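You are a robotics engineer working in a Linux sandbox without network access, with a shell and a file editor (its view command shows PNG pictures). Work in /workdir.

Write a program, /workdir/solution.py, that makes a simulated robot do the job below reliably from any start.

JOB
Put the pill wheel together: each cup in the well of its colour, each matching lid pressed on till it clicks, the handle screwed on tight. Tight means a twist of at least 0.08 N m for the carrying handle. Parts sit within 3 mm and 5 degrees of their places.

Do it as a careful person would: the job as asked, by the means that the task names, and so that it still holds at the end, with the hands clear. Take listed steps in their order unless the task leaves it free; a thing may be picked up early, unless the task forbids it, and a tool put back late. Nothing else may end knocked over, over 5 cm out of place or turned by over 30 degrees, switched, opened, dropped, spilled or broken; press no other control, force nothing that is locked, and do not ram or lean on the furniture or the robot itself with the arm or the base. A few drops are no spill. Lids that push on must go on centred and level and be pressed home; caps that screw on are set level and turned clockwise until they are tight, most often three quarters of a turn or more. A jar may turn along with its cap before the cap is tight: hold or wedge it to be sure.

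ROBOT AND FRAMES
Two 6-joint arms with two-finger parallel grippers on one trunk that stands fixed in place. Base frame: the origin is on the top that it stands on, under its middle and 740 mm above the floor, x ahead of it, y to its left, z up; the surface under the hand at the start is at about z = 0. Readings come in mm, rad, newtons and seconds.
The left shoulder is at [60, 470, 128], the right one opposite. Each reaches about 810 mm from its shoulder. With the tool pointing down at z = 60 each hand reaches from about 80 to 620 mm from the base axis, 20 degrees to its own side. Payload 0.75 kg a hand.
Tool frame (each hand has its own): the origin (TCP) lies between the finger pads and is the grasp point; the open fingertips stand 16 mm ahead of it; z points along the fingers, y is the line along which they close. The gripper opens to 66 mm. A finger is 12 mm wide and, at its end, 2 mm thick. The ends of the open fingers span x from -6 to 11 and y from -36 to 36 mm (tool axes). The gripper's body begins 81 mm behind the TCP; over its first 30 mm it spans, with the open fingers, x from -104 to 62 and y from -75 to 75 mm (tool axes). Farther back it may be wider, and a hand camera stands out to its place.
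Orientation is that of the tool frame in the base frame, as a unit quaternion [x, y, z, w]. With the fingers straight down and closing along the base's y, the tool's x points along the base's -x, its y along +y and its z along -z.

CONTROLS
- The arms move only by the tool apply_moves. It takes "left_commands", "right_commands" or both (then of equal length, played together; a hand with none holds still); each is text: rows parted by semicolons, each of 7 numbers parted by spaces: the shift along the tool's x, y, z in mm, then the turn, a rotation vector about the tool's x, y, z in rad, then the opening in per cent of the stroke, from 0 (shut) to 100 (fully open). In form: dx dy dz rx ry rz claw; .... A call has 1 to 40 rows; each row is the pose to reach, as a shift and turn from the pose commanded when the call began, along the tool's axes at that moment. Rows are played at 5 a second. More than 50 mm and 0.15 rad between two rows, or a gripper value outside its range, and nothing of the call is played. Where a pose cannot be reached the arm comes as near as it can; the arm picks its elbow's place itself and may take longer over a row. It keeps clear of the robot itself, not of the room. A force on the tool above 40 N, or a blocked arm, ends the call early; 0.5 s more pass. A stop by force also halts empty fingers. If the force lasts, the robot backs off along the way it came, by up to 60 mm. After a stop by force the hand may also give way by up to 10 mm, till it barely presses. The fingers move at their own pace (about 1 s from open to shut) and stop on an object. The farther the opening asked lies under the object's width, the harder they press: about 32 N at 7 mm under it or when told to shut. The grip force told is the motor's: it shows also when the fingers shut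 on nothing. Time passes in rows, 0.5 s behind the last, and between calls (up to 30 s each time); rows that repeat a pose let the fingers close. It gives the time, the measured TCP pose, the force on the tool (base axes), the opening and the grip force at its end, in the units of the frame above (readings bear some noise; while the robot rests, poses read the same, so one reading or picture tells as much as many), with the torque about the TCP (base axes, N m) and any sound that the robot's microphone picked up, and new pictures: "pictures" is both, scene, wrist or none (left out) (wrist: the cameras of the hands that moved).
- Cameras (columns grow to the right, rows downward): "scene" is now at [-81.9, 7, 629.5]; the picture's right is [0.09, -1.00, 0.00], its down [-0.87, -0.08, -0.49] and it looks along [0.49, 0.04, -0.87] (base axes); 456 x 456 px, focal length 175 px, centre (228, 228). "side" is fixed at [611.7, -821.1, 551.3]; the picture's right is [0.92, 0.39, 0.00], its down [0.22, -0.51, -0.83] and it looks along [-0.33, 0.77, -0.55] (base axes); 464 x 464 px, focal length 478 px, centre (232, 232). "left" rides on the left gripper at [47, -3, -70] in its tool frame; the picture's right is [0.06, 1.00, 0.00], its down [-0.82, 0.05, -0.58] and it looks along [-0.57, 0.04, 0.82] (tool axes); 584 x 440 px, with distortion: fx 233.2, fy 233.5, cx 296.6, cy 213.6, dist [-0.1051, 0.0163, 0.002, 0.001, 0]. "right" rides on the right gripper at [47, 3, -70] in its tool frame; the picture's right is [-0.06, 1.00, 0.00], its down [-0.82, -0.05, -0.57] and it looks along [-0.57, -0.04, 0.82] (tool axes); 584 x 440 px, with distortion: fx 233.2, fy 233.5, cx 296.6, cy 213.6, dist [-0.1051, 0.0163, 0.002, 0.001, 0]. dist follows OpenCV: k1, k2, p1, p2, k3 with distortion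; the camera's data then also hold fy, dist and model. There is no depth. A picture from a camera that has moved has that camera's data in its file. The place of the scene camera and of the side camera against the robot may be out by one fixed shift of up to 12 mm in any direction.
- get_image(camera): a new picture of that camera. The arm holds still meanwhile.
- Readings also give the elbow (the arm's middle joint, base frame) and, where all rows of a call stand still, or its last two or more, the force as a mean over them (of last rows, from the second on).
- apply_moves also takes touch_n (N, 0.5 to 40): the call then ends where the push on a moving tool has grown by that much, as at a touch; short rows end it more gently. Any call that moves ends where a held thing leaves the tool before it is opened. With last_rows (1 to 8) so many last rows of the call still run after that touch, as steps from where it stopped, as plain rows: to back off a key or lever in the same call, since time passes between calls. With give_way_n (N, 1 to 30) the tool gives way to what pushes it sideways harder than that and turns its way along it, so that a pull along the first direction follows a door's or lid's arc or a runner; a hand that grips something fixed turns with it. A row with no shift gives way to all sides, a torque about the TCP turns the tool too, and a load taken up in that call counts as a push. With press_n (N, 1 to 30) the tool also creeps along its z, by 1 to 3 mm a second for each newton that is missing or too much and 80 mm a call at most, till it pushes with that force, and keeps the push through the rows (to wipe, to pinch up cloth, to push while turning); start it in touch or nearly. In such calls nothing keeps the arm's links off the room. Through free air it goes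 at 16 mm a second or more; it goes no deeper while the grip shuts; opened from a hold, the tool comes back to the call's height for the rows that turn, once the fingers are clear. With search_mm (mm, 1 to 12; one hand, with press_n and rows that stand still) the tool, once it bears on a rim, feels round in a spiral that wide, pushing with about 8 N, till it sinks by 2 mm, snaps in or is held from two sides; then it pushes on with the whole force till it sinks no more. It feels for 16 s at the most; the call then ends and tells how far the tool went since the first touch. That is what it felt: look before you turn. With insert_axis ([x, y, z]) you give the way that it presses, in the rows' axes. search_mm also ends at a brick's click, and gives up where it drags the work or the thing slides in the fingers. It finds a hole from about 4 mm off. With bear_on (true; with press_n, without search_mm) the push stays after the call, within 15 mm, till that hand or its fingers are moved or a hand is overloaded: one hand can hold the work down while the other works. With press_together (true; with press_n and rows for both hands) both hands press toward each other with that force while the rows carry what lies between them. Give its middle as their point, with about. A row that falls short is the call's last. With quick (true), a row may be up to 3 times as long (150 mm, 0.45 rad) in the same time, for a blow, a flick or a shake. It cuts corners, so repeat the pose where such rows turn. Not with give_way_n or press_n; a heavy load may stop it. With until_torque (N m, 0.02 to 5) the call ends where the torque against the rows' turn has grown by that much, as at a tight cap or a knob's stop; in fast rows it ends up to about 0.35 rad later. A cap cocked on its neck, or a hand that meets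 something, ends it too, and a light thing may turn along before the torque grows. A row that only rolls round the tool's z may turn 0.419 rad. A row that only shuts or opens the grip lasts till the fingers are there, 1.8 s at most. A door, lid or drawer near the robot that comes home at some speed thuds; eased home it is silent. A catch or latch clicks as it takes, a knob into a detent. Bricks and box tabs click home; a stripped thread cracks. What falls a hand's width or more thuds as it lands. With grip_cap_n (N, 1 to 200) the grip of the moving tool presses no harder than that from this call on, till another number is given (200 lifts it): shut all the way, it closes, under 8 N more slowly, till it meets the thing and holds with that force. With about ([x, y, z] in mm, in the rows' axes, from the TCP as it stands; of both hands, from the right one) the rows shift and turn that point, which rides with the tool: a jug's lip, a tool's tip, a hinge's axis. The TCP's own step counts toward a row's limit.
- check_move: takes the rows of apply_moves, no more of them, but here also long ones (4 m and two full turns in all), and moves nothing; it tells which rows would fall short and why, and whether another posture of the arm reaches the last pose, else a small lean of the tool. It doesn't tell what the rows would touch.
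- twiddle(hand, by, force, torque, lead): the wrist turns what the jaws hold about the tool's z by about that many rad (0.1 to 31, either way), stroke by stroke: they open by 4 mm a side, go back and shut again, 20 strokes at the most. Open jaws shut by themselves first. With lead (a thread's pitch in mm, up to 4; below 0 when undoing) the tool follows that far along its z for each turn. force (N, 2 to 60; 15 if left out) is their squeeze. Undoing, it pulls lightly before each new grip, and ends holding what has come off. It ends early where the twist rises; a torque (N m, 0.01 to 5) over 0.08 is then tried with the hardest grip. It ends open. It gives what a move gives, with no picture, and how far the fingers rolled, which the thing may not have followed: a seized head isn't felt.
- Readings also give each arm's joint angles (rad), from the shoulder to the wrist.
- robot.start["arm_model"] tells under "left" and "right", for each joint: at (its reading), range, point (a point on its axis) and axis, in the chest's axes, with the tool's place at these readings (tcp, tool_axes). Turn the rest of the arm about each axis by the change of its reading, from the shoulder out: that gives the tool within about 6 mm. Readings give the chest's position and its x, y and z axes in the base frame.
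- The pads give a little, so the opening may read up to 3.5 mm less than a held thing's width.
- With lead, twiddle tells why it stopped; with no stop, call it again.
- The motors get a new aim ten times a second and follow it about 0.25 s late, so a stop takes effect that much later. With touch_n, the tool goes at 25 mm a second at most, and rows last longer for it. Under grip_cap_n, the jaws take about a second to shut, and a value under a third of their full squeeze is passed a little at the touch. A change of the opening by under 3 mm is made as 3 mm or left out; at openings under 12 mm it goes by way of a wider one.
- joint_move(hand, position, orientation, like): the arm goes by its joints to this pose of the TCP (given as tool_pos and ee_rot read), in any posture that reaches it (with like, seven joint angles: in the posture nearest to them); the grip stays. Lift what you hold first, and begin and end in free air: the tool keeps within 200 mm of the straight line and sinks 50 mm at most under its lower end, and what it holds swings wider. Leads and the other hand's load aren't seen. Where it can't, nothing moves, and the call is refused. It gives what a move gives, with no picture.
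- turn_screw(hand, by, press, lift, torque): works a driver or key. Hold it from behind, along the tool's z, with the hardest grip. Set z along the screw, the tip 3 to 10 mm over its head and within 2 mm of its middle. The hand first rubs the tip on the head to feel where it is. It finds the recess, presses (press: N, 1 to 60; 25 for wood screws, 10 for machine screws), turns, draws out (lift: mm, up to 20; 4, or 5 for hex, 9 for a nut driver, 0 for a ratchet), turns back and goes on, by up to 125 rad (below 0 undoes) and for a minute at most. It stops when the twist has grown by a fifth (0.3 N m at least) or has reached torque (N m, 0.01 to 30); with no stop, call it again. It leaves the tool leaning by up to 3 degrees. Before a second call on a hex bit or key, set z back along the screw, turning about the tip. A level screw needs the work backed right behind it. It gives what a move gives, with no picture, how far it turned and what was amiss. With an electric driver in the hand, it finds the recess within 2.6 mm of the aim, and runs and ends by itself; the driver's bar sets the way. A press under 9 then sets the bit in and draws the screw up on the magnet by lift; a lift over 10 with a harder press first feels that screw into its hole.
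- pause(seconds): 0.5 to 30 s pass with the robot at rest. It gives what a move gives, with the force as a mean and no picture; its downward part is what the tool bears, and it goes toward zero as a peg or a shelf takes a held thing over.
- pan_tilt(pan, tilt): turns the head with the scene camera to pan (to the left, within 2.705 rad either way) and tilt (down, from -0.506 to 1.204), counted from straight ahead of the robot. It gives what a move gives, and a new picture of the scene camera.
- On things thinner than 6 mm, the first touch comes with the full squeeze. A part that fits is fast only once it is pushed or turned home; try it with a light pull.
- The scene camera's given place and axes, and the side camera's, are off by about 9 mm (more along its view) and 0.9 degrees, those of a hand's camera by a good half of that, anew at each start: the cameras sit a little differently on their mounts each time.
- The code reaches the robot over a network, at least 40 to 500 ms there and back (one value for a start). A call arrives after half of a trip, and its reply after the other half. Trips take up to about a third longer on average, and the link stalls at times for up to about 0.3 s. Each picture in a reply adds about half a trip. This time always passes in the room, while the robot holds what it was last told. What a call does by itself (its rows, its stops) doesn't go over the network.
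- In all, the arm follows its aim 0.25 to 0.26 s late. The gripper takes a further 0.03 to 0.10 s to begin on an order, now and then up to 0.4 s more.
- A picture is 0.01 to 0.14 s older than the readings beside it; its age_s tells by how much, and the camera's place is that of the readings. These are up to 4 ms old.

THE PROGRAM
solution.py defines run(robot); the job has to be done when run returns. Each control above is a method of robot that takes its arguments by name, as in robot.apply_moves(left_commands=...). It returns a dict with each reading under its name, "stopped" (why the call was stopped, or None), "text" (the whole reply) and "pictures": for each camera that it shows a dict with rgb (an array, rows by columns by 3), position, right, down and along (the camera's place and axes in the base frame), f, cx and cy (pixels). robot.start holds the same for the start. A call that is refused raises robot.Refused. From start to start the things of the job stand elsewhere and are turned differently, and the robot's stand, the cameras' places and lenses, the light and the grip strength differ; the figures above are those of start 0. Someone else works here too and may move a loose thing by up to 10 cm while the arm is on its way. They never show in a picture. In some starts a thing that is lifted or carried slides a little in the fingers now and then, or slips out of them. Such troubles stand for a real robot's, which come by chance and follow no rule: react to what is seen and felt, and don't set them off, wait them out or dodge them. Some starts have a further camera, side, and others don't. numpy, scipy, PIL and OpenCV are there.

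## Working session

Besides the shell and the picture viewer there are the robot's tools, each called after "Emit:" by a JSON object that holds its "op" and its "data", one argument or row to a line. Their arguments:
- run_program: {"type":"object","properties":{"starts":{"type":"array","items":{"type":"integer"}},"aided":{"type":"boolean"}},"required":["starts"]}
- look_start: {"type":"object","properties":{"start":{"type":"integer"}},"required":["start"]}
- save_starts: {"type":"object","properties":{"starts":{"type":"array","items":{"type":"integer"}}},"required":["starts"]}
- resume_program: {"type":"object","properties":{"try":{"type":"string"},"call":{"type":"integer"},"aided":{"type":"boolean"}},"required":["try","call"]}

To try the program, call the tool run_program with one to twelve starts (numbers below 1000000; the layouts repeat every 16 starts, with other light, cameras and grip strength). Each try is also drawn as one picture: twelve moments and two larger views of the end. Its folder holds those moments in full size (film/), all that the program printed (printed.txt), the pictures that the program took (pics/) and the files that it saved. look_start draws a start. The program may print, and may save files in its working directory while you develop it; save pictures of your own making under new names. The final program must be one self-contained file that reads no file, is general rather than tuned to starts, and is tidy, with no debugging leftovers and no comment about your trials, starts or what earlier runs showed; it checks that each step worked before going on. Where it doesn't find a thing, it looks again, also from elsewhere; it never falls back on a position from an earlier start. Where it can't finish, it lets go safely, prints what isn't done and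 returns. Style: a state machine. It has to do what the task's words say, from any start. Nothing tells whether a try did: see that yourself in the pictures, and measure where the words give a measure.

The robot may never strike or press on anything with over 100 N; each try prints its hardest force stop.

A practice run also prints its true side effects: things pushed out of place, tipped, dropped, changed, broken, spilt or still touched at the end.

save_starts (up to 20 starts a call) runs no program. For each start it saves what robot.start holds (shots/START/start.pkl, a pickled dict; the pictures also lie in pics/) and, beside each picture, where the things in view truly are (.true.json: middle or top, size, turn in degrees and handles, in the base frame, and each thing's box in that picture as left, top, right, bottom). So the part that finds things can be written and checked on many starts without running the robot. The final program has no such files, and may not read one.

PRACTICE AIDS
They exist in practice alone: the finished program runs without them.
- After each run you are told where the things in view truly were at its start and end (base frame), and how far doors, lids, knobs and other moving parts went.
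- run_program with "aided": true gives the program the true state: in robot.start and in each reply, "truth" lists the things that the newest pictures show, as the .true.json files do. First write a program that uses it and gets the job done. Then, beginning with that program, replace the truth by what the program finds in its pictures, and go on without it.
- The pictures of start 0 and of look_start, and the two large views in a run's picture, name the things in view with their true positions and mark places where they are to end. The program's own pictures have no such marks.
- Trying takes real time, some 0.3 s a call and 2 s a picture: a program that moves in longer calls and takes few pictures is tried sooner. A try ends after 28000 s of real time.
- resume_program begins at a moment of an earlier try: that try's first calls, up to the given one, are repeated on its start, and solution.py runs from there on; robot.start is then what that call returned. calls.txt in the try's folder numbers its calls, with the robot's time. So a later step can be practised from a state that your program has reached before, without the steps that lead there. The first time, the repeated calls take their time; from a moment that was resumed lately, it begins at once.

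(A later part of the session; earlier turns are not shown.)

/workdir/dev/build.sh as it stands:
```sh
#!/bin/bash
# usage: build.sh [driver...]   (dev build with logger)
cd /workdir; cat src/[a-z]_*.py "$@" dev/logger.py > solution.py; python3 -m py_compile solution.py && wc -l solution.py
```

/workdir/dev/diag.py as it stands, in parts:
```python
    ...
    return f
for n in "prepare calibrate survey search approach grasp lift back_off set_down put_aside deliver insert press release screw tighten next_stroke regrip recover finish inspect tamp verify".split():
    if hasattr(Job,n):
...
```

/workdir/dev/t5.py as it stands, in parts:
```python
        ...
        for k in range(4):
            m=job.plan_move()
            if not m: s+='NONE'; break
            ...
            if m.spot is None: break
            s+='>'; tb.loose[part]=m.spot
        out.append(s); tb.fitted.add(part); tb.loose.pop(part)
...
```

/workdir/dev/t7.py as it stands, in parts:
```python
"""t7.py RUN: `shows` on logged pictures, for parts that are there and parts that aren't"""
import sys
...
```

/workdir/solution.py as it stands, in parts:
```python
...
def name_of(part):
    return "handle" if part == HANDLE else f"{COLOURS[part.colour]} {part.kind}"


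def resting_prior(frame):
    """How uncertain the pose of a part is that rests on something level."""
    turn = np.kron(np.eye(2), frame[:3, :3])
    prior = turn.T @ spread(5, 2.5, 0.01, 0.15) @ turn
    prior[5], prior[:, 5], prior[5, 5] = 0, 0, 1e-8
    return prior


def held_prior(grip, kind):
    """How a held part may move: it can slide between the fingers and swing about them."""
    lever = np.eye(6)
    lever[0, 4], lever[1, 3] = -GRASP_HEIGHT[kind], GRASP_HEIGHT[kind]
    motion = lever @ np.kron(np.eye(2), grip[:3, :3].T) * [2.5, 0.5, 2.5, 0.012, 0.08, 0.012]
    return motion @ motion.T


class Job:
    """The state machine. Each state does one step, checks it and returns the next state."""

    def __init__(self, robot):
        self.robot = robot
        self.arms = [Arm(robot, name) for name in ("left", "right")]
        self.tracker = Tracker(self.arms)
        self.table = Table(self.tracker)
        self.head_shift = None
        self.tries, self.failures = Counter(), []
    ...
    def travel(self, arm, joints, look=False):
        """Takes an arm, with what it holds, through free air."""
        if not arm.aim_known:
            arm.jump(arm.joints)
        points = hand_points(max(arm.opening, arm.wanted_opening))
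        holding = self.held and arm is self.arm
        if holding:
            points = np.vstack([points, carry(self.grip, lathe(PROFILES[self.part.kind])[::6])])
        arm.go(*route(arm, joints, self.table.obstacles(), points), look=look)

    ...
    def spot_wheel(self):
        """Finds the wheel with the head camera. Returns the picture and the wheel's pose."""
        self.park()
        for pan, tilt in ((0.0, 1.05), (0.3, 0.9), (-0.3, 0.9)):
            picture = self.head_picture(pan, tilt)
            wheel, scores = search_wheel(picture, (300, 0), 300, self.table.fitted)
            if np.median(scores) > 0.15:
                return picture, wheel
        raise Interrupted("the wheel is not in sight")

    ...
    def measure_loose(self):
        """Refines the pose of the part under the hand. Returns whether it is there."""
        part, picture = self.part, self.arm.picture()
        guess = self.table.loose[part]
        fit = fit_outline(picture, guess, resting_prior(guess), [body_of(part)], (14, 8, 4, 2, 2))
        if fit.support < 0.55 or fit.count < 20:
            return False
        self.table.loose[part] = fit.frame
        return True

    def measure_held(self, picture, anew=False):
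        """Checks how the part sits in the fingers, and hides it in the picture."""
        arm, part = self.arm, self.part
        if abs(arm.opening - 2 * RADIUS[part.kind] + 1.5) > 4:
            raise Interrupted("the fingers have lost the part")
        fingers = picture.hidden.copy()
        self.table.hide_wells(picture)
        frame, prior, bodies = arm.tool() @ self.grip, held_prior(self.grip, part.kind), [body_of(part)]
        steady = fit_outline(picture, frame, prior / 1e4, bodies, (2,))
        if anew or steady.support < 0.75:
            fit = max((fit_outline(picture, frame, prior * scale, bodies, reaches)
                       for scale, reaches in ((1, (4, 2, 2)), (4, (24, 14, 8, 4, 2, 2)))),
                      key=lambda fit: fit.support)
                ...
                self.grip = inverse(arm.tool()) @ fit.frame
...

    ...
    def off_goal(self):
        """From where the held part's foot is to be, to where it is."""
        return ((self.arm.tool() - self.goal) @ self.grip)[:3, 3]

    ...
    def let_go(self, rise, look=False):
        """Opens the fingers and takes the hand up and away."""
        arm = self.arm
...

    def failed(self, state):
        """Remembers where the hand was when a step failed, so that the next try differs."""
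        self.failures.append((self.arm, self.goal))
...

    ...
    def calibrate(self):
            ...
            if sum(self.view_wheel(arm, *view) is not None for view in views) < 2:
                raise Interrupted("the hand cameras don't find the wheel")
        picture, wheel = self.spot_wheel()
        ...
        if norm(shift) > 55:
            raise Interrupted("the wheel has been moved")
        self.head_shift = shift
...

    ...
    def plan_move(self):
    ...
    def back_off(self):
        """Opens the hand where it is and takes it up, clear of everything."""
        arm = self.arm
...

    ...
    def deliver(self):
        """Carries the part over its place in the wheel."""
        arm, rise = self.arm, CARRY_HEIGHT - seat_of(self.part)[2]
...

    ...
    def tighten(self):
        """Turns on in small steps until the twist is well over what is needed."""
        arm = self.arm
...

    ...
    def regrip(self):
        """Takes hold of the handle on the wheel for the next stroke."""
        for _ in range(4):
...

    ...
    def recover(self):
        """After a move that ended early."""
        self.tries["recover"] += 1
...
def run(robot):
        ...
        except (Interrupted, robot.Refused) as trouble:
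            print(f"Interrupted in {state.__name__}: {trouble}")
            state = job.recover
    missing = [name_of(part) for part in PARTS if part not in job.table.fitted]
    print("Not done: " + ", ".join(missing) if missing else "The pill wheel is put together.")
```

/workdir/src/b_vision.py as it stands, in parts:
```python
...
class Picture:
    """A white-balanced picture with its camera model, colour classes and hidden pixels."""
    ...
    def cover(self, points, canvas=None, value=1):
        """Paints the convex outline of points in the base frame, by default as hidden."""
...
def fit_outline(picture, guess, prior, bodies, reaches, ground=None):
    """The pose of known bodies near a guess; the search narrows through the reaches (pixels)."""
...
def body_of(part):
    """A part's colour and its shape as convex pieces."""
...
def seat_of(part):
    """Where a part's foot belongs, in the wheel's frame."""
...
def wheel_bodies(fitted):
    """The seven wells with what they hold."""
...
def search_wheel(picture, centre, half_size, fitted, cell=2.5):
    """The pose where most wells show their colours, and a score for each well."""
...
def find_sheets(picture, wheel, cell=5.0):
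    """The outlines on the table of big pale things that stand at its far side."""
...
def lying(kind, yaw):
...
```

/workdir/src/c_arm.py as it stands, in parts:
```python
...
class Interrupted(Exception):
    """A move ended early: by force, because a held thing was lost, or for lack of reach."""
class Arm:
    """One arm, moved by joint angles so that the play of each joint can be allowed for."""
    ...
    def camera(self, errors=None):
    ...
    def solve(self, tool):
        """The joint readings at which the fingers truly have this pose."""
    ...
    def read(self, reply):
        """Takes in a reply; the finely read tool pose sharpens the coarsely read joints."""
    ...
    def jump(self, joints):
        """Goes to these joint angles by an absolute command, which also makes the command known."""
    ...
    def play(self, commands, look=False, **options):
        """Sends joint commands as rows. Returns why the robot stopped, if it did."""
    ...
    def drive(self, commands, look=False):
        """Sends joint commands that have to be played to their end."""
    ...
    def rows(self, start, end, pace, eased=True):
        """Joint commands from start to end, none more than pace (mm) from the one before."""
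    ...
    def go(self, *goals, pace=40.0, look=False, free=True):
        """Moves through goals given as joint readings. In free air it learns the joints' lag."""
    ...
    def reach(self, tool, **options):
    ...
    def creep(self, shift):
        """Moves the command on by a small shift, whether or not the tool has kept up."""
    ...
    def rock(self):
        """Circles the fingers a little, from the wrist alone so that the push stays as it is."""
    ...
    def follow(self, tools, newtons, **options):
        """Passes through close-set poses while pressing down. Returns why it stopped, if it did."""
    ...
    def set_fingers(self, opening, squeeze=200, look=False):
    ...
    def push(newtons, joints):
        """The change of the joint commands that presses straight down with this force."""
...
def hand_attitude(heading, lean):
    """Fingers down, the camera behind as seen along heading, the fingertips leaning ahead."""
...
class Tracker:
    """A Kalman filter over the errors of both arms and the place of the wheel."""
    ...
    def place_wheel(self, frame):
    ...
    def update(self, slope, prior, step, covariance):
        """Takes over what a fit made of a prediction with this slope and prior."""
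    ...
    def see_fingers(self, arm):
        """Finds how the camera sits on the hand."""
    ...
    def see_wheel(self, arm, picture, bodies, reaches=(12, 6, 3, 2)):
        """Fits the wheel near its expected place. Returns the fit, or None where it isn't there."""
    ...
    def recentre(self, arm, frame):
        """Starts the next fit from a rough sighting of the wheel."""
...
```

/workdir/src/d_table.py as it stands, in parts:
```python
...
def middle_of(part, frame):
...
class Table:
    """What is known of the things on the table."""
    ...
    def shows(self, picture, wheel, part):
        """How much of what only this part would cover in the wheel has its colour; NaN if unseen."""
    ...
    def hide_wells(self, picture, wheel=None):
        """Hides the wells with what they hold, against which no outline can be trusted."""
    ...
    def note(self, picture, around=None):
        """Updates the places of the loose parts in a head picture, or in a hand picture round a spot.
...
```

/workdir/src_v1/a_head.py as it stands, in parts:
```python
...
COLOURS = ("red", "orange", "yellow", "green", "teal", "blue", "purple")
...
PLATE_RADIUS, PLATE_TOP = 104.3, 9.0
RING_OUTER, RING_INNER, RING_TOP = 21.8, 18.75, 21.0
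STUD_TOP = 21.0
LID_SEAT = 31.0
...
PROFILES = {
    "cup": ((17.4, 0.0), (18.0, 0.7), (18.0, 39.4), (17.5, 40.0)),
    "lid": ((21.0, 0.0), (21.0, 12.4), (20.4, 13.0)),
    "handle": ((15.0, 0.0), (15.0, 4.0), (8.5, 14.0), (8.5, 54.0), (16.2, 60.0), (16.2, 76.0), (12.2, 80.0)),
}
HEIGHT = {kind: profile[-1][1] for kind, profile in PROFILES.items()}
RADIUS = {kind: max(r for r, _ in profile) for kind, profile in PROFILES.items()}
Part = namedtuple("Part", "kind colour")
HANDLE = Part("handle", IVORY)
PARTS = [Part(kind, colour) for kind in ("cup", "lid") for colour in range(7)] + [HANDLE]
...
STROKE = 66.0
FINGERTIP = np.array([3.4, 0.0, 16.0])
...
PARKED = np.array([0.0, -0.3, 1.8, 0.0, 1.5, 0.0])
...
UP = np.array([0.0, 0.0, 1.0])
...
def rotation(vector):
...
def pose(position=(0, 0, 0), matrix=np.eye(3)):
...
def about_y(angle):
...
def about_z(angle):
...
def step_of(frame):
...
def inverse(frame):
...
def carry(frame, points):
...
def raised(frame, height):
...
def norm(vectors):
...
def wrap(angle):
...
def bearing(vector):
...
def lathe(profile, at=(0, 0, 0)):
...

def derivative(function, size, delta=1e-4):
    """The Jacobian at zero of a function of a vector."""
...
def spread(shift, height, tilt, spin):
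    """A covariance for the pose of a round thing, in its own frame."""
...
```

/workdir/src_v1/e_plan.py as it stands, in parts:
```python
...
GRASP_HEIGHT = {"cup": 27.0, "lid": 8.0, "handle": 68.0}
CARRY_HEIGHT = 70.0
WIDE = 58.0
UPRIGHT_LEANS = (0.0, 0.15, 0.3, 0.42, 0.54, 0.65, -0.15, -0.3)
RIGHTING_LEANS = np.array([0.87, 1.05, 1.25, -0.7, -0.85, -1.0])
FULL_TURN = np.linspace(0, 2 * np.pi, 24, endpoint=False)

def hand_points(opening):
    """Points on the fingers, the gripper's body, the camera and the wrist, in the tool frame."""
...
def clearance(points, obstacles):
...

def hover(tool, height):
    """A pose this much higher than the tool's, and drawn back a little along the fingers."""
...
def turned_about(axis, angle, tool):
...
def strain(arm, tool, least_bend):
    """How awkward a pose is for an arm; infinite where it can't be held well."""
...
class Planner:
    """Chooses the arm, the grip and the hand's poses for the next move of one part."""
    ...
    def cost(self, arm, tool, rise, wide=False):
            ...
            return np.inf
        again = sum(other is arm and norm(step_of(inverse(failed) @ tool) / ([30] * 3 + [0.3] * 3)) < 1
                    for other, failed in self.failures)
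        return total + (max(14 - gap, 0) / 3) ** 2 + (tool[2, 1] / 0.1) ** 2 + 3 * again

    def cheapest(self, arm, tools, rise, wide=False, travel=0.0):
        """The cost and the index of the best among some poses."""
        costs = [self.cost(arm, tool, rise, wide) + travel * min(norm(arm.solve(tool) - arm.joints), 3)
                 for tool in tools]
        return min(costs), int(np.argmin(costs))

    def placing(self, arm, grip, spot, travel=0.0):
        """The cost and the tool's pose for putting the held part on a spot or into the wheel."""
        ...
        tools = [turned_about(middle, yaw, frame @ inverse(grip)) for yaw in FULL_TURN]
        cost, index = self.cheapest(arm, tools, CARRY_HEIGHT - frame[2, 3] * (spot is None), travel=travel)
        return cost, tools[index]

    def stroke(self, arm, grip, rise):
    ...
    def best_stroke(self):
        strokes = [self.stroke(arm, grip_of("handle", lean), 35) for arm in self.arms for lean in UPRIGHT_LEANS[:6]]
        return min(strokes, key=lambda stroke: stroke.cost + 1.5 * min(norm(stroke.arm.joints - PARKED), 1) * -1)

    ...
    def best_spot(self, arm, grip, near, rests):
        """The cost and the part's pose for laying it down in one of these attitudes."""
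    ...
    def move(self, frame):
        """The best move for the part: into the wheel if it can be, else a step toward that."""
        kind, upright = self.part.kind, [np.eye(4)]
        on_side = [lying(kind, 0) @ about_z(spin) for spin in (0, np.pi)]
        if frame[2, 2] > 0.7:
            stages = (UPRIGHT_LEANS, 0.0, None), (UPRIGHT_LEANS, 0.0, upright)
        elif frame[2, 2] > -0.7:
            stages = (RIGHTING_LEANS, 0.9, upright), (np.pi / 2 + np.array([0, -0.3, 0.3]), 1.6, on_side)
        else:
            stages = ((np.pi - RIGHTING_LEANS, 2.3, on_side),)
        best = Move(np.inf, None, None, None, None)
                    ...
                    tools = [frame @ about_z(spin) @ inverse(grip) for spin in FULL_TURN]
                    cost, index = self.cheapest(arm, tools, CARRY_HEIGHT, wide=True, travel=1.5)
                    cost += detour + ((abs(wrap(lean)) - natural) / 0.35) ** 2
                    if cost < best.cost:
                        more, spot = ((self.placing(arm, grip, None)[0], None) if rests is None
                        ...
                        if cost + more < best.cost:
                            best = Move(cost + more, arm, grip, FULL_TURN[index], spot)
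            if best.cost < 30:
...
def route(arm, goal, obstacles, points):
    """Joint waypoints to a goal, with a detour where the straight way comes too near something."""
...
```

View /workdir/dev/a.png

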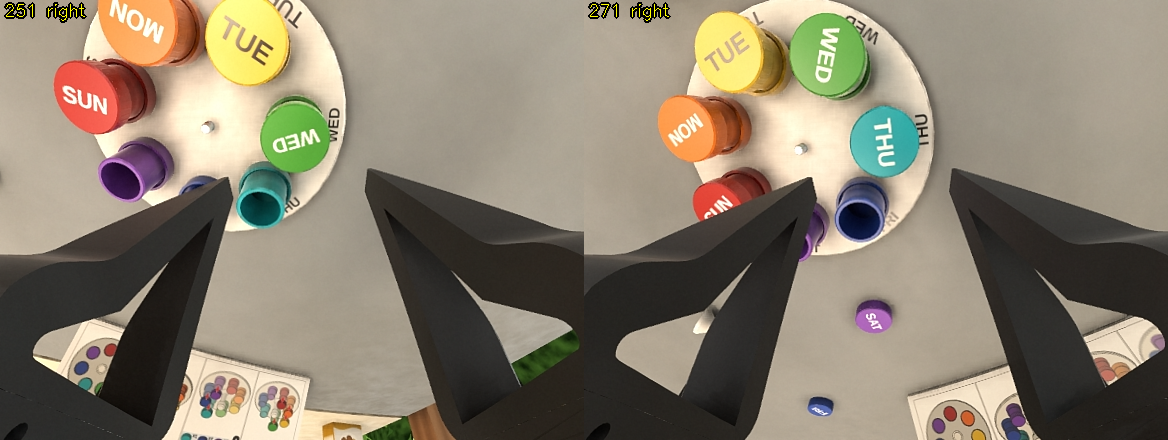

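View /workdir/dev/b.png

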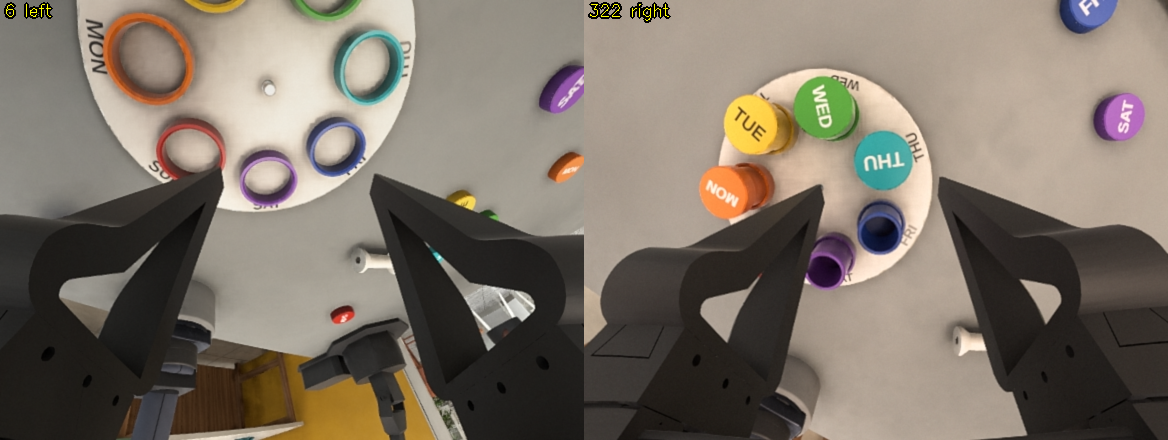

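```bash
cd /workdir && sed -i 's/^HUE_SPREAD = .*/HUE_SPREAD = np.array([12.0, 13.0, 24.0, 28.0, 20.0, 20.0, 22.0])/' src/a_head.py && python3 dev/t7.py 017_start1 | tail -2
cat > src/f_job.py <<'EOF'

# ---------------------------------------------------------------- the job

SQUEEZE = {"cup": 20, "lid": 200, "handle": 200}
ENTRY = {"cup": RING_TOP - PLATE_TOP, "lid": HEIGHT["cup"] - LID_SEAT, "handle": STUD_TOP - PLATE_TOP}
SEATED = {"cup": 5.0, "lid": 4.5, "handle": 7.5}  # how far above home a part may rest once it is in
BEARING = 5.0  # N as read, which is more than the joints' friction shows in free air
SNUG, TIGHT = 0.085, 0.25  # N m as read; the second leaves the needed 0.08 beyond the joints' friction
VIEW_HEIGHT = 63.0
MOST_TRIES = 10


def name_of(part):
    return "handle" if part == HANDLE else f"{COLOURS[part.colour]} {part.kind}"


def resting_prior(frame):
    """How uncertain the pose of a part is that rests on something level."""
    turn = np.kron(np.eye(2), frame[:3, :3])
    prior = turn.T @ spread(5, 2.5, 0.01, 0.15) @ turn
    prior[5], prior[:, 5], prior[5, 5] = 0, 0, 1e-8
    return prior


def held_prior(grip, kind, slide, swing):
    """How a held part may move: it can slide between the fingers and swing about them."""
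    lever = np.eye(6)
    lever[0, 4], lever[1, 3] = -GRASP_HEIGHT[kind], GRASP_HEIGHT[kind]
    sizes = [slide, slide / 5, slide, swing / 8, swing, swing / 8]
    motion = lever @ np.kron(np.eye(2), grip[:3, :3].T) * sizes
    return motion @ motion.T


def squared(grip, kind):
    """A grip after the pads have centred the part and turned its axis into their plane."""
    point, axis = carry(grip, UP * GRASP_HEIGHT[kind]), grip[:3, 2]
    return pose(point * [1, 0, 1], rotation(np.cross(axis, axis * [1, 0, 1]))) @ pose(-point) @ grip


class Job:
    """The state machine. Each state does one step, checks it and returns the next state."""

    def __init__(self, robot):
        self.robot = robot
        self.arms = [Arm(robot, name) for name in ("left", "right")]
        self.tracker = Tracker(self.arms)
        self.table = Table(self.tracker)
        self.head_shift = None
        self.tries, self.failures, self.troubles = Counter(), [], 0
        self.part = self.move = self.arm = self.grip = self.goal = self.taken_at = None
        self.held, self.stage = False, "cup"
        self.threaded, self.strokes, self.turned = False, 0, 0.0

    # -- helpers

    def planner(self):
        return Planner(self.arms, self.table, self.part, self.failures)

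    def travel(self, arm, joints, look=False):
        """Takes an arm, with what it holds, through free air."""
        if not arm.aim_known:
            arm.jump(arm.joints)
        points = hand_points(max(arm.opening, arm.wanted_opening))
        if self.held and arm is self.arm:
            points = np.vstack([points, carry(self.grip, lathe(PROFILES[self.part.kind])[::6])])
        arm.go(*route(arm, joints, self.table.obstacles(), points), look=look)

    def park(self, but=None):
        for arm in self.arms:
            if arm is not but and norm(arm.joints - PARKED) > 0.15:
                self.travel(arm, PARKED)

    def take_arm(self, arm):
        self.park(but=arm)
        self.arm = arm

    def head_picture(self, pan=0.0, tilt=1.05):
        picture = Picture(self.robot.pan_tilt(pan=pan, tilt=tilt)["pictures"]["scene"])
        if self.head_shift is not None:
            picture.frame = pose(self.head_shift) @ picture.frame
        return picture

    def spot_wheel(self):
        """Finds the wheel with the head camera. Returns the picture and the wheel's pose."""
        self.park()
        for pan, tilt in ((0.0, 1.05), (0.3, 0.9), (-0.3, 0.9)):
            picture = self.head_picture(pan, tilt)
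            wheel, scores = search_wheel(picture, (300, 0), 300, self.table.fitted)
            if np.median(scores) > 0.15:
                return picture, wheel
        raise Interrupted("the wheel is not in sight")

    def sight_wheel(self, picture):
        """The wheel's pose as the hand camera sees it, or None."""
        arm, fitted = self.arm, self.table.fitted
        if self.threaded:
            picture.cover(carry(self.table.seat(HANDLE), padded("handle", 3)))
        fit = self.tracker.see_wheel(arm, picture, wheel_bodies(fitted))
        if fit is None:
            wheel, scores = search_wheel(picture, self.tracker.wheel()[:2, 3], 120, fitted)
            if np.sum(scores > 0.3) >= 3:
                self.tracker.recentre(arm, wheel)
                fit = self.tracker.see_wheel(arm, picture, wheel_bodies(fitted), (20, 12, 6, 3, 2))
        return fit and fit.frame

    def view(self, spot, height, roll):
        """Takes the hand camera to where it looks down on a spot. Returns the picture, or None."""
        arm = self.arm
        way = spot - arm.shoulder[:3, 3]
        views = [pose(spot + UP * height) @ about_z(bearing(way)) @ pose([-back, 0, 0]) @ about_y(-0.25)
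                 @ about_z(roll + turn) @ hand_attitude(0, 0) @ pose([-25, 0, 0])
                 for back in max(0.0, norm(way[:2]) - 560) + np.array([0, 25, 50]) for turn in (0, 0.4, -0.4)]
        obstacles, hand = self.table.obstacles(), hand_points(STROKE)
        for view in views:
            if strain(arm, view, 0.47) < np.inf and clearance(carry(view, hand), obstacles) > 25:
                arm.wanted_opening = STROKE
                self.travel(arm, arm.solve(view), look=True)
                return arm.picture()
        return None

    def view_wheel(self, height, roll):
        """Looks at the whole wheel. Returns the picture and the wheel's pose in it, or None."""
        picture = self.view(self.tracker.wheel()[:3, 3], height, roll)
        return picture, picture and self.sight_wheel(picture)

    def nearest_arm(self, spot):
        return min(self.arms, key=lambda arm: norm(arm.shoulder[:3, 3] - spot))

    def measure_loose(self, *guesses):
        """Refines the pose of the part under the hand. Returns whether it is there."""
        part, picture = self.part, self.arm.picture()
        self.table.hide_wells(picture)
        fits = [fit_outline(picture, guess, resting_prior(guess), [body_of(part)], (14, 8, 4, 2, 2))
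                for guess in (self.table.loose[part], *guesses)]
        fit = max(fits, key=lambda fit: fit.support * (fit.count >= 20))
        if fit.support < 0.55 or fit.count < 20:
            return False
        self.table.loose[part] = fit.frame
        return True

    def holds_part(self):
        return abs(self.arm.opening - 2 * RADIUS[self.part.kind] + 1.5) < 4

    def measure_held(self, wheel=None):
        """Checks how the part sits in the fingers; the less it is taken to have moved, the better."""
        arm, part, picture = self.arm, self.part, self.arm.picture()
        if not self.holds_part():
            raise Interrupted("the fingers have lost the part")
        self.table.hide_wells(picture, wheel)
        frame, best = arm.tool() @ self.grip, 0.0
        for slide, swing, reaches, doubt in ((0.02, 0.001, (2,), 0.0), (2.5, 0.004, (6, 3, 2), 0.12),
                                             (5.0, 0.16, (6, 3, 2), 0.24), (5.0, 0.16, (24, 14, 8, 4, 2, 2), 0.28)):
            if best < 1 - doubt:
                prior = held_prior(inverse(arm.tool()) @ frame, part.kind, slide, swing)
                fit = fit_outline(picture, frame, prior, [body_of(part)], reaches)
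                if not doubt or (fit.count >= 15 and fit.support - doubt > max(best, 0.45)):
                    best, self.grip = fit.support - doubt, inverse(arm.tool()) @ fit.frame

    def picture_past_part(self):
        """The hand camera's picture with the held part hidden."""
        picture = self.arm.picture()
        if self.held:
            picture.cover(carry(self.arm.tool() @ self.grip, padded(self.part.kind, 1)))
        return picture

    def aim_at_seat(self):
        """Looks at the wheel and the held part, and sets the goal anew. Returns how far it shifted."""
        wheel = self.sight_wheel(self.picture_past_part())
        if self.held:
            self.measure_held(wheel)
        if wheel is None:
            return np.inf
        seat = self.table.seat(self.part, wheel)
        spin = bearing((inverse(seat) @ self.goal @ self.grip)[:, 0])
        before, self.goal = self.goal, seat @ about_z(spin) @ inverse(self.grip)
        return norm((self.goal - before)[:3, 3])

    def off_goal(self):
        """From where the held part's foot is to be, to where it is."""
        return ((self.arm.tool() - self.goal) @ self.grip)[:3, 3]

    def ease_down(self, entry=0.0, seated=0.0):
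        """Lowers the part by feel, rocking it free where it catches on a rim. Returns whether it is in."""
        arm, rocks = self.arm, 0
        resting = np.clip(arm.force[2] + 2.5, BEARING, BEARING + 3)
        for _ in range(24):
            off = self.off_goal()
            if arm.force[2] < resting and off[2] > -6:
                arm.creep(np.r_[-0.5 * off[:2] * (off[2] > entry + 1), -2.5])
            elif seated < off[2] < entry + 2 and rocks < 3:
                arm.rock()
                rocks += 1
            else:
                break
        return self.off_goal()[2] < seated

    def push_home(self):
        """Pushes down, harder and harder, until there is a click."""
        arm = self.arm
        rest, joints = arm.aim, arm.joints
        for newtons in np.arange(2.5, 45, 2.5):
            if arm.clicked or norm(arm.force) > 33 or arm.play([rest + arm.push(newtons, joints)] * 2):
                break
        arm.play(arm.rows(arm.aim, rest, 30))

    def raise_part(self):
        """Takes the held part straight up to where it is carried."""
        arm = self.arm
        lowest = carry(arm.tool() @ self.grip, lathe(PROFILES[self.part.kind]))[:, 2].min()
        arm.reach(raised(arm.tool(), max(CARRY_HEIGHT - lowest, 5)), pace=20, look=True, free=False)

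    def let_go(self, rise, look=False):
        """Opens the fingers and takes the hand up and away."""
        arm = self.arm
        arm.set_fingers(2 * RADIUS[self.part.kind] + 12)
        self.held, tool = False, arm.tool()
        arm.go(arm.solve(raised(tool, 30)), arm.solve(hover(tool, rise)), pace=20, look=look)

    def failed(self, state):
        """Remembers where the hand was when a step failed, so that the next try differs."""
        self.failures.append((self.arm, self.goal))
        return state

    # -- getting to know the table

    def prepare(self):
        for arm in self.arms:
            seen = self.tracker.see_fingers(arm)
            arm.jump(PARKED)
            if not seen:
                self.tracker.see_fingers(arm)
        return self.calibrate

    def calibrate(self):
        picture, wheel = self.spot_wheel()
        self.tracker.place_wheel(wheel)
        self.table.sheets = find_sheets(picture, wheel)
        for arm in self.arms:
            self.take_arm(arm)
            views = ((130, 0.0), (90, 1.6), (100, -1.2))
            if sum(self.view_wheel(*view)[1] is not None for view in views) < 2:
                raise Interrupted("the hand cameras don't find the wheel")
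        picture, wheel = self.spot_wheel()
        shift = (self.tracker.wheel() - wheel)[:3, 3]
        if norm(shift) > 55:
            raise Interrupted("the wheel has been moved")
        self.head_shift = shift
        return self.survey

    def survey(self):
        picture, wheel = self.spot_wheel()
        moved = step_of(inverse(self.tracker.wheel()) @ wheel)
        if norm(moved[:2]) > 15 or abs(moved[5]) > 0.2:
            self.tracker.place_wheel(wheel)
        self.table.sheets = find_sheets(picture, wheel) or self.table.sheets
        self.table.note(picture)
        return self.choose

    def choose(self):
        """Picks the next part; the wheel is inspected whenever one kind of part is done with."""
        fitted = self.table.fitted
        due = (part for part in PARTS if part not in fitted and self.tries[part] < MOST_TRIES
               and (part.kind != "lid" or Part("cup", part.colour) in fitted))
        self.part = part = next(due, None)
        if self.stage != (part and part.kind):
            self.stage = part and part.kind
            return self.inspect
        if part is None:
            return self.finish
        self.tries[part] += 1
        if part == HANDLE and self.threaded:
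            return self.regrip
        return self.approach if part in self.table.loose else self.search

    def inspect(self):
        """Makes sure that each well still shows what was put there."""
        table = self.table
        self.take_arm(self.nearest_arm(self.tracker.wheel()[:3, 3]))
        unconfirmed = {part for part in table.fitted - {HANDLE}
                       if part.kind == "lid" or Part("lid", part.colour) not in table.fitted}
        missed = set()
        for view in ((140, 0.0), (150, 1.4), (150, -1.4)):
            picture, wheel = self.view_wheel(*view) if unconfirmed else (None, None)
            if wheel is not None:
                shares = {part: table.shows(picture, wheel, part) for part in unconfirmed}
                unconfirmed -= {part for part in shares if shares[part] > 0.6}
                missed |= {part for part in shares if shares[part] < 0.3}
        table.fitted -= missed & unconfirmed
        return self.survey if missed & unconfirmed else self.choose

    def search(self):
        """Looks for a missing part from elsewhere: with the head, then with the hands."""
        self.park()
        for pan, tilt in ((0.0, 1.2), (0.6, 0.95), (-0.6, 0.95)):
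            if self.part in self.table.note(self.head_picture(pan, tilt)):
                return self.approach
        for spot in ([x, y, 0.0] for y in (400, 130, -130, -400) for x in (220, 460)):
            self.take_arm(self.nearest_arm(spot))
            picture = self.view(np.array(spot), 190, 0.0)
            if picture and self.part in self.table.note(picture, spot):
                return self.approach
        self.tries[self.part] += 4
        return self.survey

    # -- taking a part

    def approach(self):
        """Takes a hand over the part and looks, until the part is where that hand expects it."""
        part, table, looker = self.part, self.table, None
        for _ in range(3):
            frame = table.loose[part]
            self.move = self.planner().move(frame)
            if self.move is None:
                self.tries[part] += 2
                return self.survey
            arm = self.move.arm
            self.goal = frame @ about_z(self.move.spin) @ inverse(self.move.grip)
            if arm is looker and alike(hover(self.goal, VIEW_HEIGHT), arm.tool(), 40, 0.6):
                return self.grasp
            self.take_arm(arm)
            looker, arm.wanted_opening = arm, WIDE
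            self.travel(arm, arm.solve(hover(self.goal, VIEW_HEIGHT)), look=True)
            noted = part in table.note(arm.picture(), middle_of(part, frame))
            if not self.measure_loose(frame) and not noted:
                table.mirages.append((part, middle_of(part, table.loose.pop(part))))
                return self.survey
        return self.choose

    def grasp(self):
        arm, part, move = self.arm, self.part, self.move
        top = carry(self.table.loose[part], lathe(PROFILES[part.kind]))[:, 2].max()
        above = top + 12 - carry(self.goal, FINGERTIP)[2]
        self.travel(arm, arm.solve(raised(self.goal, max(above, 45))))
        for height, pace in ((above, 15), (0, 8), (0, 4)):
            arm.reach(raised(self.goal, height), pace=pace, look=True, free=height > 0)
            if not self.measure_loose():
                return self.failed(self.back_off)
            self.goal = self.table.loose[part] @ about_z(move.spin) @ inverse(move.grip)
            if height == 0 and (np.abs((inverse(self.goal) @ arm.tool())[:3, 3]) < [2, 4, 2]).all():
                break
        arm.set_fingers(0, SQUEEZE[part.kind], look=True)
        if not self.holds_part():
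            return self.failed(self.back_off)
        self.held, self.taken_at = True, arm.tool()
        self.grip = squared(inverse(arm.tool()) @ self.table.loose.pop(part), part.kind)
        self.measure_held()
        return self.lift

    def lift(self):
        self.raise_part()
        self.measure_held()
        return self.deliver if self.move.spot is None else self.carry_to_spot

    def back_off(self):
        """Opens the hand where it is and takes it up, clear of everything."""
        arm = self.arm
        if self.part:
            arm.set_fingers(max(arm.opening, 2 * RADIUS[self.part.kind] + 12))
        self.held, tool = False, arm.tool()
        if tool[2, 3] < 150:
            arm.reach(hover(tool, max(85 - tool[2, 3], 35)), pace=15, free=False)
        return self.survey

    # -- putting it on the table

    def carry_to_spot(self):
        """Carries the part over a free spot, where the other hand or a better grip can take it."""
        arm, part, spot = self.arm, self.part, self.move.spot
        cost, self.goal = self.planner().placing(arm, self.grip, spot, travel=1.0)
        if cost == np.inf:
            return self.put_aside
        frame = self.goal @ self.grip
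        self.travel(arm, arm.solve(hover(self.goal, CARRY_HEIGHT)), look=True)
        self.measure_held()
        self.table.note(self.picture_past_part(), spot[:3, 3])
        self.table.loose.pop(part, None)
        if clearance(carry(frame, lathe(PROFILES[part.kind])), self.table.obstacles()) < 15:
            return self.put_aside
        self.goal = frame @ inverse(self.grip)
        return self.set_down

    def put_aside(self):
        """Finds a spot for a held part that can't go where it was meant to, or else takes it back."""
        arm, part = self.arm, self.part
        self.tries[part] += 1
        rests = UPRIGHT if (arm.tool() @ self.grip)[2, 2] > 0.7 else on_side(part.kind)
        cost, spot = self.planner().best_spot(arm, self.grip, arm.tool()[:3, 3], rests)
        if cost < np.inf and self.tries[part] <= MOST_TRIES + 2:
            self.move = self.move._replace(spot=spot)
            return self.carry_to_spot
        self.goal = self.taken_at
        self.travel(arm, arm.solve(raised(self.goal, CARRY_HEIGHT)))
        return self.set_down

    def set_down(self):
        arm = self.arm
        arm.go(arm.solve(raised(self.goal, 45)), arm.solve(raised(self.goal, 8)), pace=12)
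        self.ease_down()
        self.table.loose[self.part] = self.goal @ self.grip
        self.let_go(CARRY_HEIGHT)
        return self.choose

    # -- putting it into the wheel

    def deliver(self):
        """Carries the part over its place in the wheel."""
        arm, rise = self.arm, CARRY_HEIGHT - seat_of(self.part)[2]
        for _ in range(4):
            cost, self.goal = self.planner().placing(arm, self.grip, None, travel=1.0)
            if cost == np.inf:
                break
            self.travel(arm, arm.solve(hover(self.goal, rise)), look=True)
            shift = self.aim_at_seat()
            if shift < 15:
                return self.insert
            if shift == np.inf:
                self.tracker.place_wheel(self.spot_wheel()[1])
        return self.put_aside

    def insert(self):
        arm, kind = self.arm, self.part.kind
        entry, rise = ENTRY[kind], CARRY_HEIGHT - seat_of(self.part)[2]
        arm.clicked = False
        arm.reach(raised(self.goal, max(rise - 12, entry + 16)), pace=15)
        for _ in range(3):
            arm.reach(raised(self.goal, entry + 9), pace=10, look=True)
            if self.aim_at_seat() > 8:
                self.raise_part()
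                self.tries[self.part] += 1
                return self.deliver if self.tries[self.part] < MOST_TRIES else self.put_aside
            arm.reach(raised(self.goal, entry + 4), pace=4)
            if self.ease_down(entry, SEATED[kind]):
                return {"cup": self.release, "lid": self.press, "handle": self.start_thread}[kind]
            arm.reach(raised(self.goal, entry + 16), pace=10, free=False)
        self.raise_part()
        return self.failed(self.put_aside)

    def press(self):
        self.push_home()
        return self.release

    def release(self):
        """Lets the part go, and looks whether it has stayed in its place."""
        arm, part, table = self.arm, self.part, self.table
        self.let_go(CARRY_HEIGHT, look=True)
        table.fitted.add(part)
        picture = arm.picture()
        wheel = self.sight_wheel(picture)
        if wheel is not None and table.shows(picture, wheel, part) < 0.3:
            self.stage = None
        if part.kind == "lid" and not arm.clicked:
            return self.tamp
        return self.choose

    def tamp(self):
        """Presses a lid that hasn't clicked with the shut fingertips; failing that, it is taken off again."""
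        arm, part, table = self.arm, self.part, self.table
        table.fitted.discard(part)
        table.loose[part] = table.seat(part)
        self.grip = pose(FINGERTIP - carry(self.grip, UP * HEIGHT["lid"])) @ self.grip
        if self.aim_at_seat() < 40:
            arm.set_fingers(0)
            arm.go(arm.solve(raised(self.goal, 25)), arm.solve(raised(self.goal, 9)), pace=10)
            self.ease_down()
            self.push_home()
            arm.reach(hover(self.goal, 55), pace=15, free=False)
        if arm.clicked:
            table.fitted.add(part)
            del table.loose[part]
        return self.choose

    # -- the handle

    def turned_by(self, angle):
        """The tool's pose after a further clockwise turn of the handle."""
        tool = self.arm.tool()
        return turned_about(tool @ self.grip @ pose(UP * GRASP_HEIGHT["handle"]), -angle, tool)

    def room_to_turn(self):
        arm, planner = self.arm, self.planner()
        angle, roll = 0.0, arm.joints[5]
        while angle < 5.6:
            ahead = self.turned_by(angle + 0.1)
            if planner.cost(arm, ahead, 35) > 25 or arm.solve(ahead)[5] < roll - 1:
                break
            angle, roll = angle + 0.1, arm.solve(ahead)[5]
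        return angle

    def turn_handle(self, angle, **options):
        """Turns the handle clockwise, while pressing the wheel onto the table so that it stays put."""
        arm = self.arm
        angles = np.linspace(0, angle, 2 + int(abs(angle) / 0.08))
        path = [self.turned_by(share) for share in angles]
        stopped = arm.follow(path[1:], 6, **options)
        self.turned += angles[np.argmin([norm(arm.solve(tool) - arm.joints) for tool in path])]
        if stopped and "torque" not in stopped:
            raise Interrupted(stopped)

    def start_thread(self):
        self.threaded, self.strokes, self.turned = True, 0, 0.0
        return self.screw

    def screw(self):
        """One stroke. Wherever the twist seems to rise, a small turn feels whether it truly does."""
        for _ in range(12):
            room = self.room_to_turn()
            if room < 0.15:
                break
            self.turn_handle(0.07)
            if self.arm.torque[2] > SNUG:
                return self.tighten
            self.turn_handle(room - 0.07, until_torque=0.07)
        return self.next_stroke

    def tighten(self):
        """Turns on in small steps until the twist is well over what is needed."""
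        arm, slack = self.arm, 0
        start, joints = arm.aim + arm.push(3, arm.joints), arm.joints
        path = [self.turned_by(angle) for angle in np.arange(0, self.room_to_turn() + 0.1, 0.012)]
        for tool in path[:60]:
            arm.drive([start + arm.solve(tool) - joints] * 2)
            slack = slack + 1 if arm.torque[2] < SNUG else 0
            if slack == 4:
                break
            if arm.torque[2] > TIGHT:
                return self.back_out if self.strokes == 0 and self.turned < 3 else self.leave_handle
        return self.screw

    def leave_handle(self):
        self.arm.creep(4 * UP)
        self.let_go(45)
        self.table.fitted.add(HANDLE)
        return self.choose

    def back_out(self):
        """The handle has jammed at the start of its thread: it is turned back and set on anew."""
        self.turn_handle(-self.turned - 0.15)
        self.threaded = False
        self.raise_part()
        return self.failed(self.put_aside)

    def next_stroke(self):
        self.arm.go(self.arm.joints, free=False)
        self.let_go(35)
        self.strokes += 1
        if self.turned > 45 or self.strokes > 40:
            self.tries[HANDLE] = MOST_TRIES
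            return self.choose
        return self.regrip

    def regrip(self):
        """Takes hold of the handle on the wheel for the next stroke."""
        for _ in range(4):
            stroke = self.planner().best_stroke()
            if stroke.cost == np.inf:
                break
            arm = stroke.arm
            self.take_arm(arm)
            arm.wanted_opening = 2 * RADIUS["handle"] + 16
            self.goal, self.grip = stroke.tool, inverse(stroke.tool) @ self.table.seat(HANDLE)
            self.travel(arm, arm.solve(hover(self.goal, 35)), look=True)
            shift = self.aim_at_seat()
            if shift == np.inf:
                break
            if shift < 15:
                arm.go(arm.solve(raised(self.goal, 24)), arm.solve(raised(self.goal, 2)), pace=8)
                arm.set_fingers(0, SQUEEZE["handle"])
                self.held = self.threaded = self.holds_part()
                return self.screw if self.held else self.back_off
        return self.survey

    # -- trouble and the end

    def recover(self):
        """After a move that ended early."""
        self.troubles += 1
        if self.troubles > 40:
            return None
        if self.troubles > 30:
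            self.tries.update(dict.fromkeys(PARTS, MOST_TRIES))
        if self.head_shift is None:
            return self.calibrate
        if self.held and not self.threaded and self.holds_part():
            self.raise_part()
            return self.failed(self.put_aside)
        return self.failed(self.back_off) if self.goal is not None else self.back_off

    def finish(self):
        self.park()
        return None


def run(robot):
    job = Job(robot)
    state = job.prepare
    while state:
        try:
            state = state()
        except (Interrupted, robot.Refused) as trouble:
            print(f"Interrupted in {state.__name__}: {trouble}")
            state = job.recover
    missing = [name_of(part) for part in PARTS if part not in job.table.fitted]
    print("Not done: " + ", ".join(missing) if missing else "The pill wheel is put together.")
EOF
python3 - <<'EOF'
def sub(path, old, new, count=1):
    s=open(path).read(); assert s.count(old)>=1, (path, old); open(path,'w').write(s.replace(old,new,count))
sub('/workdir/src/a_head.py','''def derivative(function''','''def padded(kind, margin):
    """Points on a part's surface, a little out from it."""
    return lathe([(r + margin, z + margin * np.sign(z)) for r, z in PROFILES[kind]])


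def alike(first, second, shift, turn):
    return norm(step_of(inverse(first) @ second) / ([shift] * 3 + [turn] * 3)) < 1


def derivative(function''')
P='/workdir/src/e_plan.py'
sub(P,'''FULL_TURN = np''','''SIDEWAYS_LEANS = np.array([1.57, 1.27, 1.87, -1.57, -1.27, -1.87])
UPRIGHT = [np.eye(4)]
FULL_TURN = np''')
sub(P,'''def hover(tool''','''def on_side(kind):
    return [lying(kind, 0) @ about_z(spin) for spin in (0, np.pi)]


def hover(tool''')
sub(P,'''        again = sum(other is arm and norm(step_of(inverse(failed) @ tool) / ([30] * 3 + [0.3] * 3)) < 1
                    for other, failed in self.failures)
''','''        again = sum(other is arm and alike(failed, tool, 30, 0.3) for other, failed in self.failures)
''')
sub(P,'''    def cheapest(self, arm, tools, rise, wide=False, travel=0.0):
        """The cost and the index of the best among some poses."""
        costs = [self.cost(arm, tool, rise, wide) + travel * min(norm(arm.solve(tool) - arm.joints), 3)
                 for tool in tools]
        return min(costs), int(np.argmin(costs))
''','''    def costs(self, arm, tools, rise, wide=False, travel=0.0):
        return np.array([self.cost(arm, tool, rise, wide) + travel * min(norm(arm.solve(tool) - arm.joints), 3)
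                         for tool in tools])
''')
sub(P,'''        cost, index = self.cheapest(arm, tools, CARRY_HEIGHT - frame[2, 3] * (spot is None), travel=travel)
        return cost, tools[index]
''','''        costs = self.costs(arm, tools, CARRY_HEIGHT - frame[2, 3] * (spot is None), travel=travel)
        if frame[2, 2] < 0.7:  # a lying part is most easily stood up with its top toward the arm
            way = min((other.shoulder[:3, 3] - frame[:3, 3] for other in self.arms), key=norm)
            costs += (wrap(bearing(frame[:, 2]) + FULL_TURN - bearing(way)) / 0.5) ** 2
        return costs.min(), tools[costs.argmin()]
''')
sub(P,'''        return min(strokes, key=lambda stroke: stroke.cost + 1.5 * min(norm(stroke.arm.joints - PARKED), 1) * -1)''',
'''        return min(strokes, key=lambda stroke: stroke.cost + 1.5 * (norm(stroke.arm.joints - PARKED) < 0.15))''')
sub(P,'''        kind, upright = self.part.kind, [np.eye(4)]
        on_side = [lying(kind, 0) @ about_z(spin) for spin in (0, np.pi)]
''','''        kind = self.part.kind
''')
sub(P,'(UPRIGHT_LEANS, 0.0, upright)','(UPRIGHT_LEANS, 0.0, UPRIGHT)')
sub(P,'(RIGHTING_LEANS, 0.9, upright), (np.pi / 2 + np.array([0, -0.3, 0.3]), 1.6, on_side)','(RIGHTING_LEANS, 0.9, UPRIGHT), (SIDEWAYS_LEANS, 1.6, on_side(kind))')
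sub(P,'2.3, on_side),)','2.3, on_side(kind)),)')
sub(P,'''                    cost, index = self.cheapest(arm, tools, CARRY_HEIGHT, wide=True, travel=1.5)
                    cost += detour + ((abs(wrap(lean)) - natural) / 0.35) ** 2
''','''                    costs = self.costs(arm, tools, CARRY_HEIGHT, wide=True, travel=1.5)
                    cost = costs.min() + detour + ((abs(wrap(lean)) - natural) / 0.35) ** 2
''')
sub(P,'FULL_TURN[index], spot','FULL_TURN[costs.argmin()], spot')
s=open('/workdir/dev/t5.py').read()
s=s.replace("m=job.plan_move()","m=job.planner().move(tb.loose[part])").replace("s+='>'; tb.loose[part]=m.spot","s+='>'; tb.loose[part]=job.planner().placing(m.arm,m.grip,m.spot)[1]@m.grip")
open('/workdir/dev/t5.py','w').write(s)
for f in ('logger','diag'):
    s=open(f'/workdir/dev/{f}.py').read().replace('inspect tamp verify','inspect tamp carry_to_spot start_thread leave_handle back_out fish'); open(f'/workdir/dev/{f}.py','w').write(s)
EOF
python3 dev/t5.py; dev/build.sh
```

```text
017_start1 ('lid', False) 49 nan 4 median 0.00 worst ['0.01@105/2', '0.00@182/2', '0.00@105/1', '0.00@161/2']
017_start1 ('lid', True) 84 nan 0 median 1.00 worst ['0.12@251/2', '0.27@271/2', '0.92@314/0', '0.93@418/5']
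0 l17/3 l17/6 l17/6 l-9/2 l0/1 l0/2 l-9/1 r-17/2 r0/2 r9/2 r0/2 r-9/2 r-17/2 l-31/8 r-60/4>r0/5 stroke right 5.6 lean 0.00 3s
1 l17/3 l-9/2 l0/1 l0/1 l0/2 l0/2 l17/2 r0/1 r0/1 r0/1 r0/1 r9/3 r0/1 r0/2 r-50/3>r0/5 stroke right 5.6 lean 0.00 3s
2 l-17/3 l0/1 l9/1 l0/1 l-9/2 l9/1 l0/2 r17/4 r-31/8 l-37/8 r-31/9 r17/4 l-31/6 r-9/3 r-50/10>l-9/6 stroke left 5.6 lean 0.00 3s
3 l-17/3 l-9/2 l0/1 l0/1 l-9/1 l-17/3 l-31/11 r0/1 r9/2 r0/2 r-9/2 r-9/2 r0/1 r0/1 r57/8>r0/5 stroke right 5.6 lean 0.00 3s
4 l0/1 l-24/4 l-17/3 l-9/2 l17/3 r-17/4 l-17/2 r0/1 r0/2 r9/2 r0/1 r-9/2 r-9/2 r9/1 r107/30>r-72/17>r0/5 stroke right 5.6 lean 0.00 4s
5 l0/1 l0/1 l9/1 l0/1 l0/1 l0/1 l0/1 r-9/3 r-24/7 l-37/10 l-24/6 r17/3 r-9/2 r-9/2 r-72/11>l-9/6 stroke left 5.6 lean 0.00 3s
6 l0/1 l9/1 l0/1 l0/2 l-24/4 l0/1 l0/2 r-37/13 r-37/11 r17/4 r-17/3 r-9/2 l-17/3 l-24/6 r-50/11>l0/6 stroke left 5.6 lean 0.00 3s
7 l0/2 l0/1 l9/1 l0/2 l-9/2 l0/1 l0/1 r-9/2 r17/5 l-17/4 l-24/4 r-9/2 r0/2 r0/2 r90/36>r-72/21>l-17/7 stroke left 5.6 lean 0.00 4s
8 l0/1 l-17/3 l17/4 l17/11 l17/4 l-9/1 l0/1 r-37/12 r-37/26 r-31/8 r17/4 r17/2 r-17/3 l0/2 r-60/9>l-17/11 stroke left 2.8 lean 0.30 3s
9 l0/2 r0/2 l0/2 l-9/1 l-17/3 r-24/4 l17/3 r0/1 r0/1 r9/2 r-9/3 r0/1 r0/1 r0/2 r-50/4>r0/5 stroke right 5.6 lean 0.00 3s
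10 l0/2 r-9/2 l0/1 l-9/1 l17/3 r9/3 l-9/2 r0/1 r0/1 r9/2 r0/2 r0/2 r-24/5 r9/1 r-72/12>r0/5 stroke right 5.6 lean 0.00 3s
11 l-17/3 l0/1 l0/2 l0/2 l-9/2 l-17/4 l-9/2 r-9/1 r0/1 r9/2 r0/2 r0/2 r0/2 r0/1 r57/7>r0/5 stroke right 5.6 lean 0.00 3s
12 r-9/2 l9/1 l9/2 l-9/1 l-17/2 l17/5 l-9/2 r0/3 r-9/3 l-17/4 r17/4 r-9/2 r0/1 r0/2 r-50/6>r0/6 stroke left 5.6 lean 0.00 3s
13 r0/2 l-9/2 l17/2 l17/5 r-24/5 l-37/21 r-17/4 r0/2 r0/1 r9/2 r0/1 r0/1 r0/1 r0/1 r57/26>r0/5 stroke right 5.6 lean 0.00 3s
14 l0/1 l0/1 l0/1 l-9/1 l-17/4 l-24/5 l-9/2 r0/1 r-9/2 r-24/6 r17/6 r9/2 r0/1 r0/2 r-72/13>r0/6 stroke left 5.6 lean 0.00 3s
15 l0/2 l0/1 l9/2 l0/1 l-9/2 l-17/4 l-9/1 r0/1 r-9/3 r17/4 r17/2 r0/2 r0/1 r0/2 r107/27>r-72/17>r0/5 stroke right 5.6 lean 0.00 3s
1769 solution.py
```

```bash
cd /workdir && python3 - <<'EOF'
def sub(path, old, new, count=1):
    s=open(path).read(); assert s.count(old)>=1, (path, old); open(path,'w').write(s.replace(old,new,count))
sub('/workdir/src/f_job.py','''        if wheel is not None and table.shows(picture, wheel, part) < 0.3:
            self.stage = None
        if part.kind == "lid" and not arm.clicked:
            return self.tamp
        return self.choose
''','''        if wheel is not None and table.shows(picture, wheel, part) < 0.3:
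            return self.inspect
        return self.tamp if part.kind == "lid" and not arm.clicked else self.choose
''')
EOF
dev/build.sh; python3 -m pyflakes solution.py 2>/dev/null | head
```

```text
1767 solution.py
```

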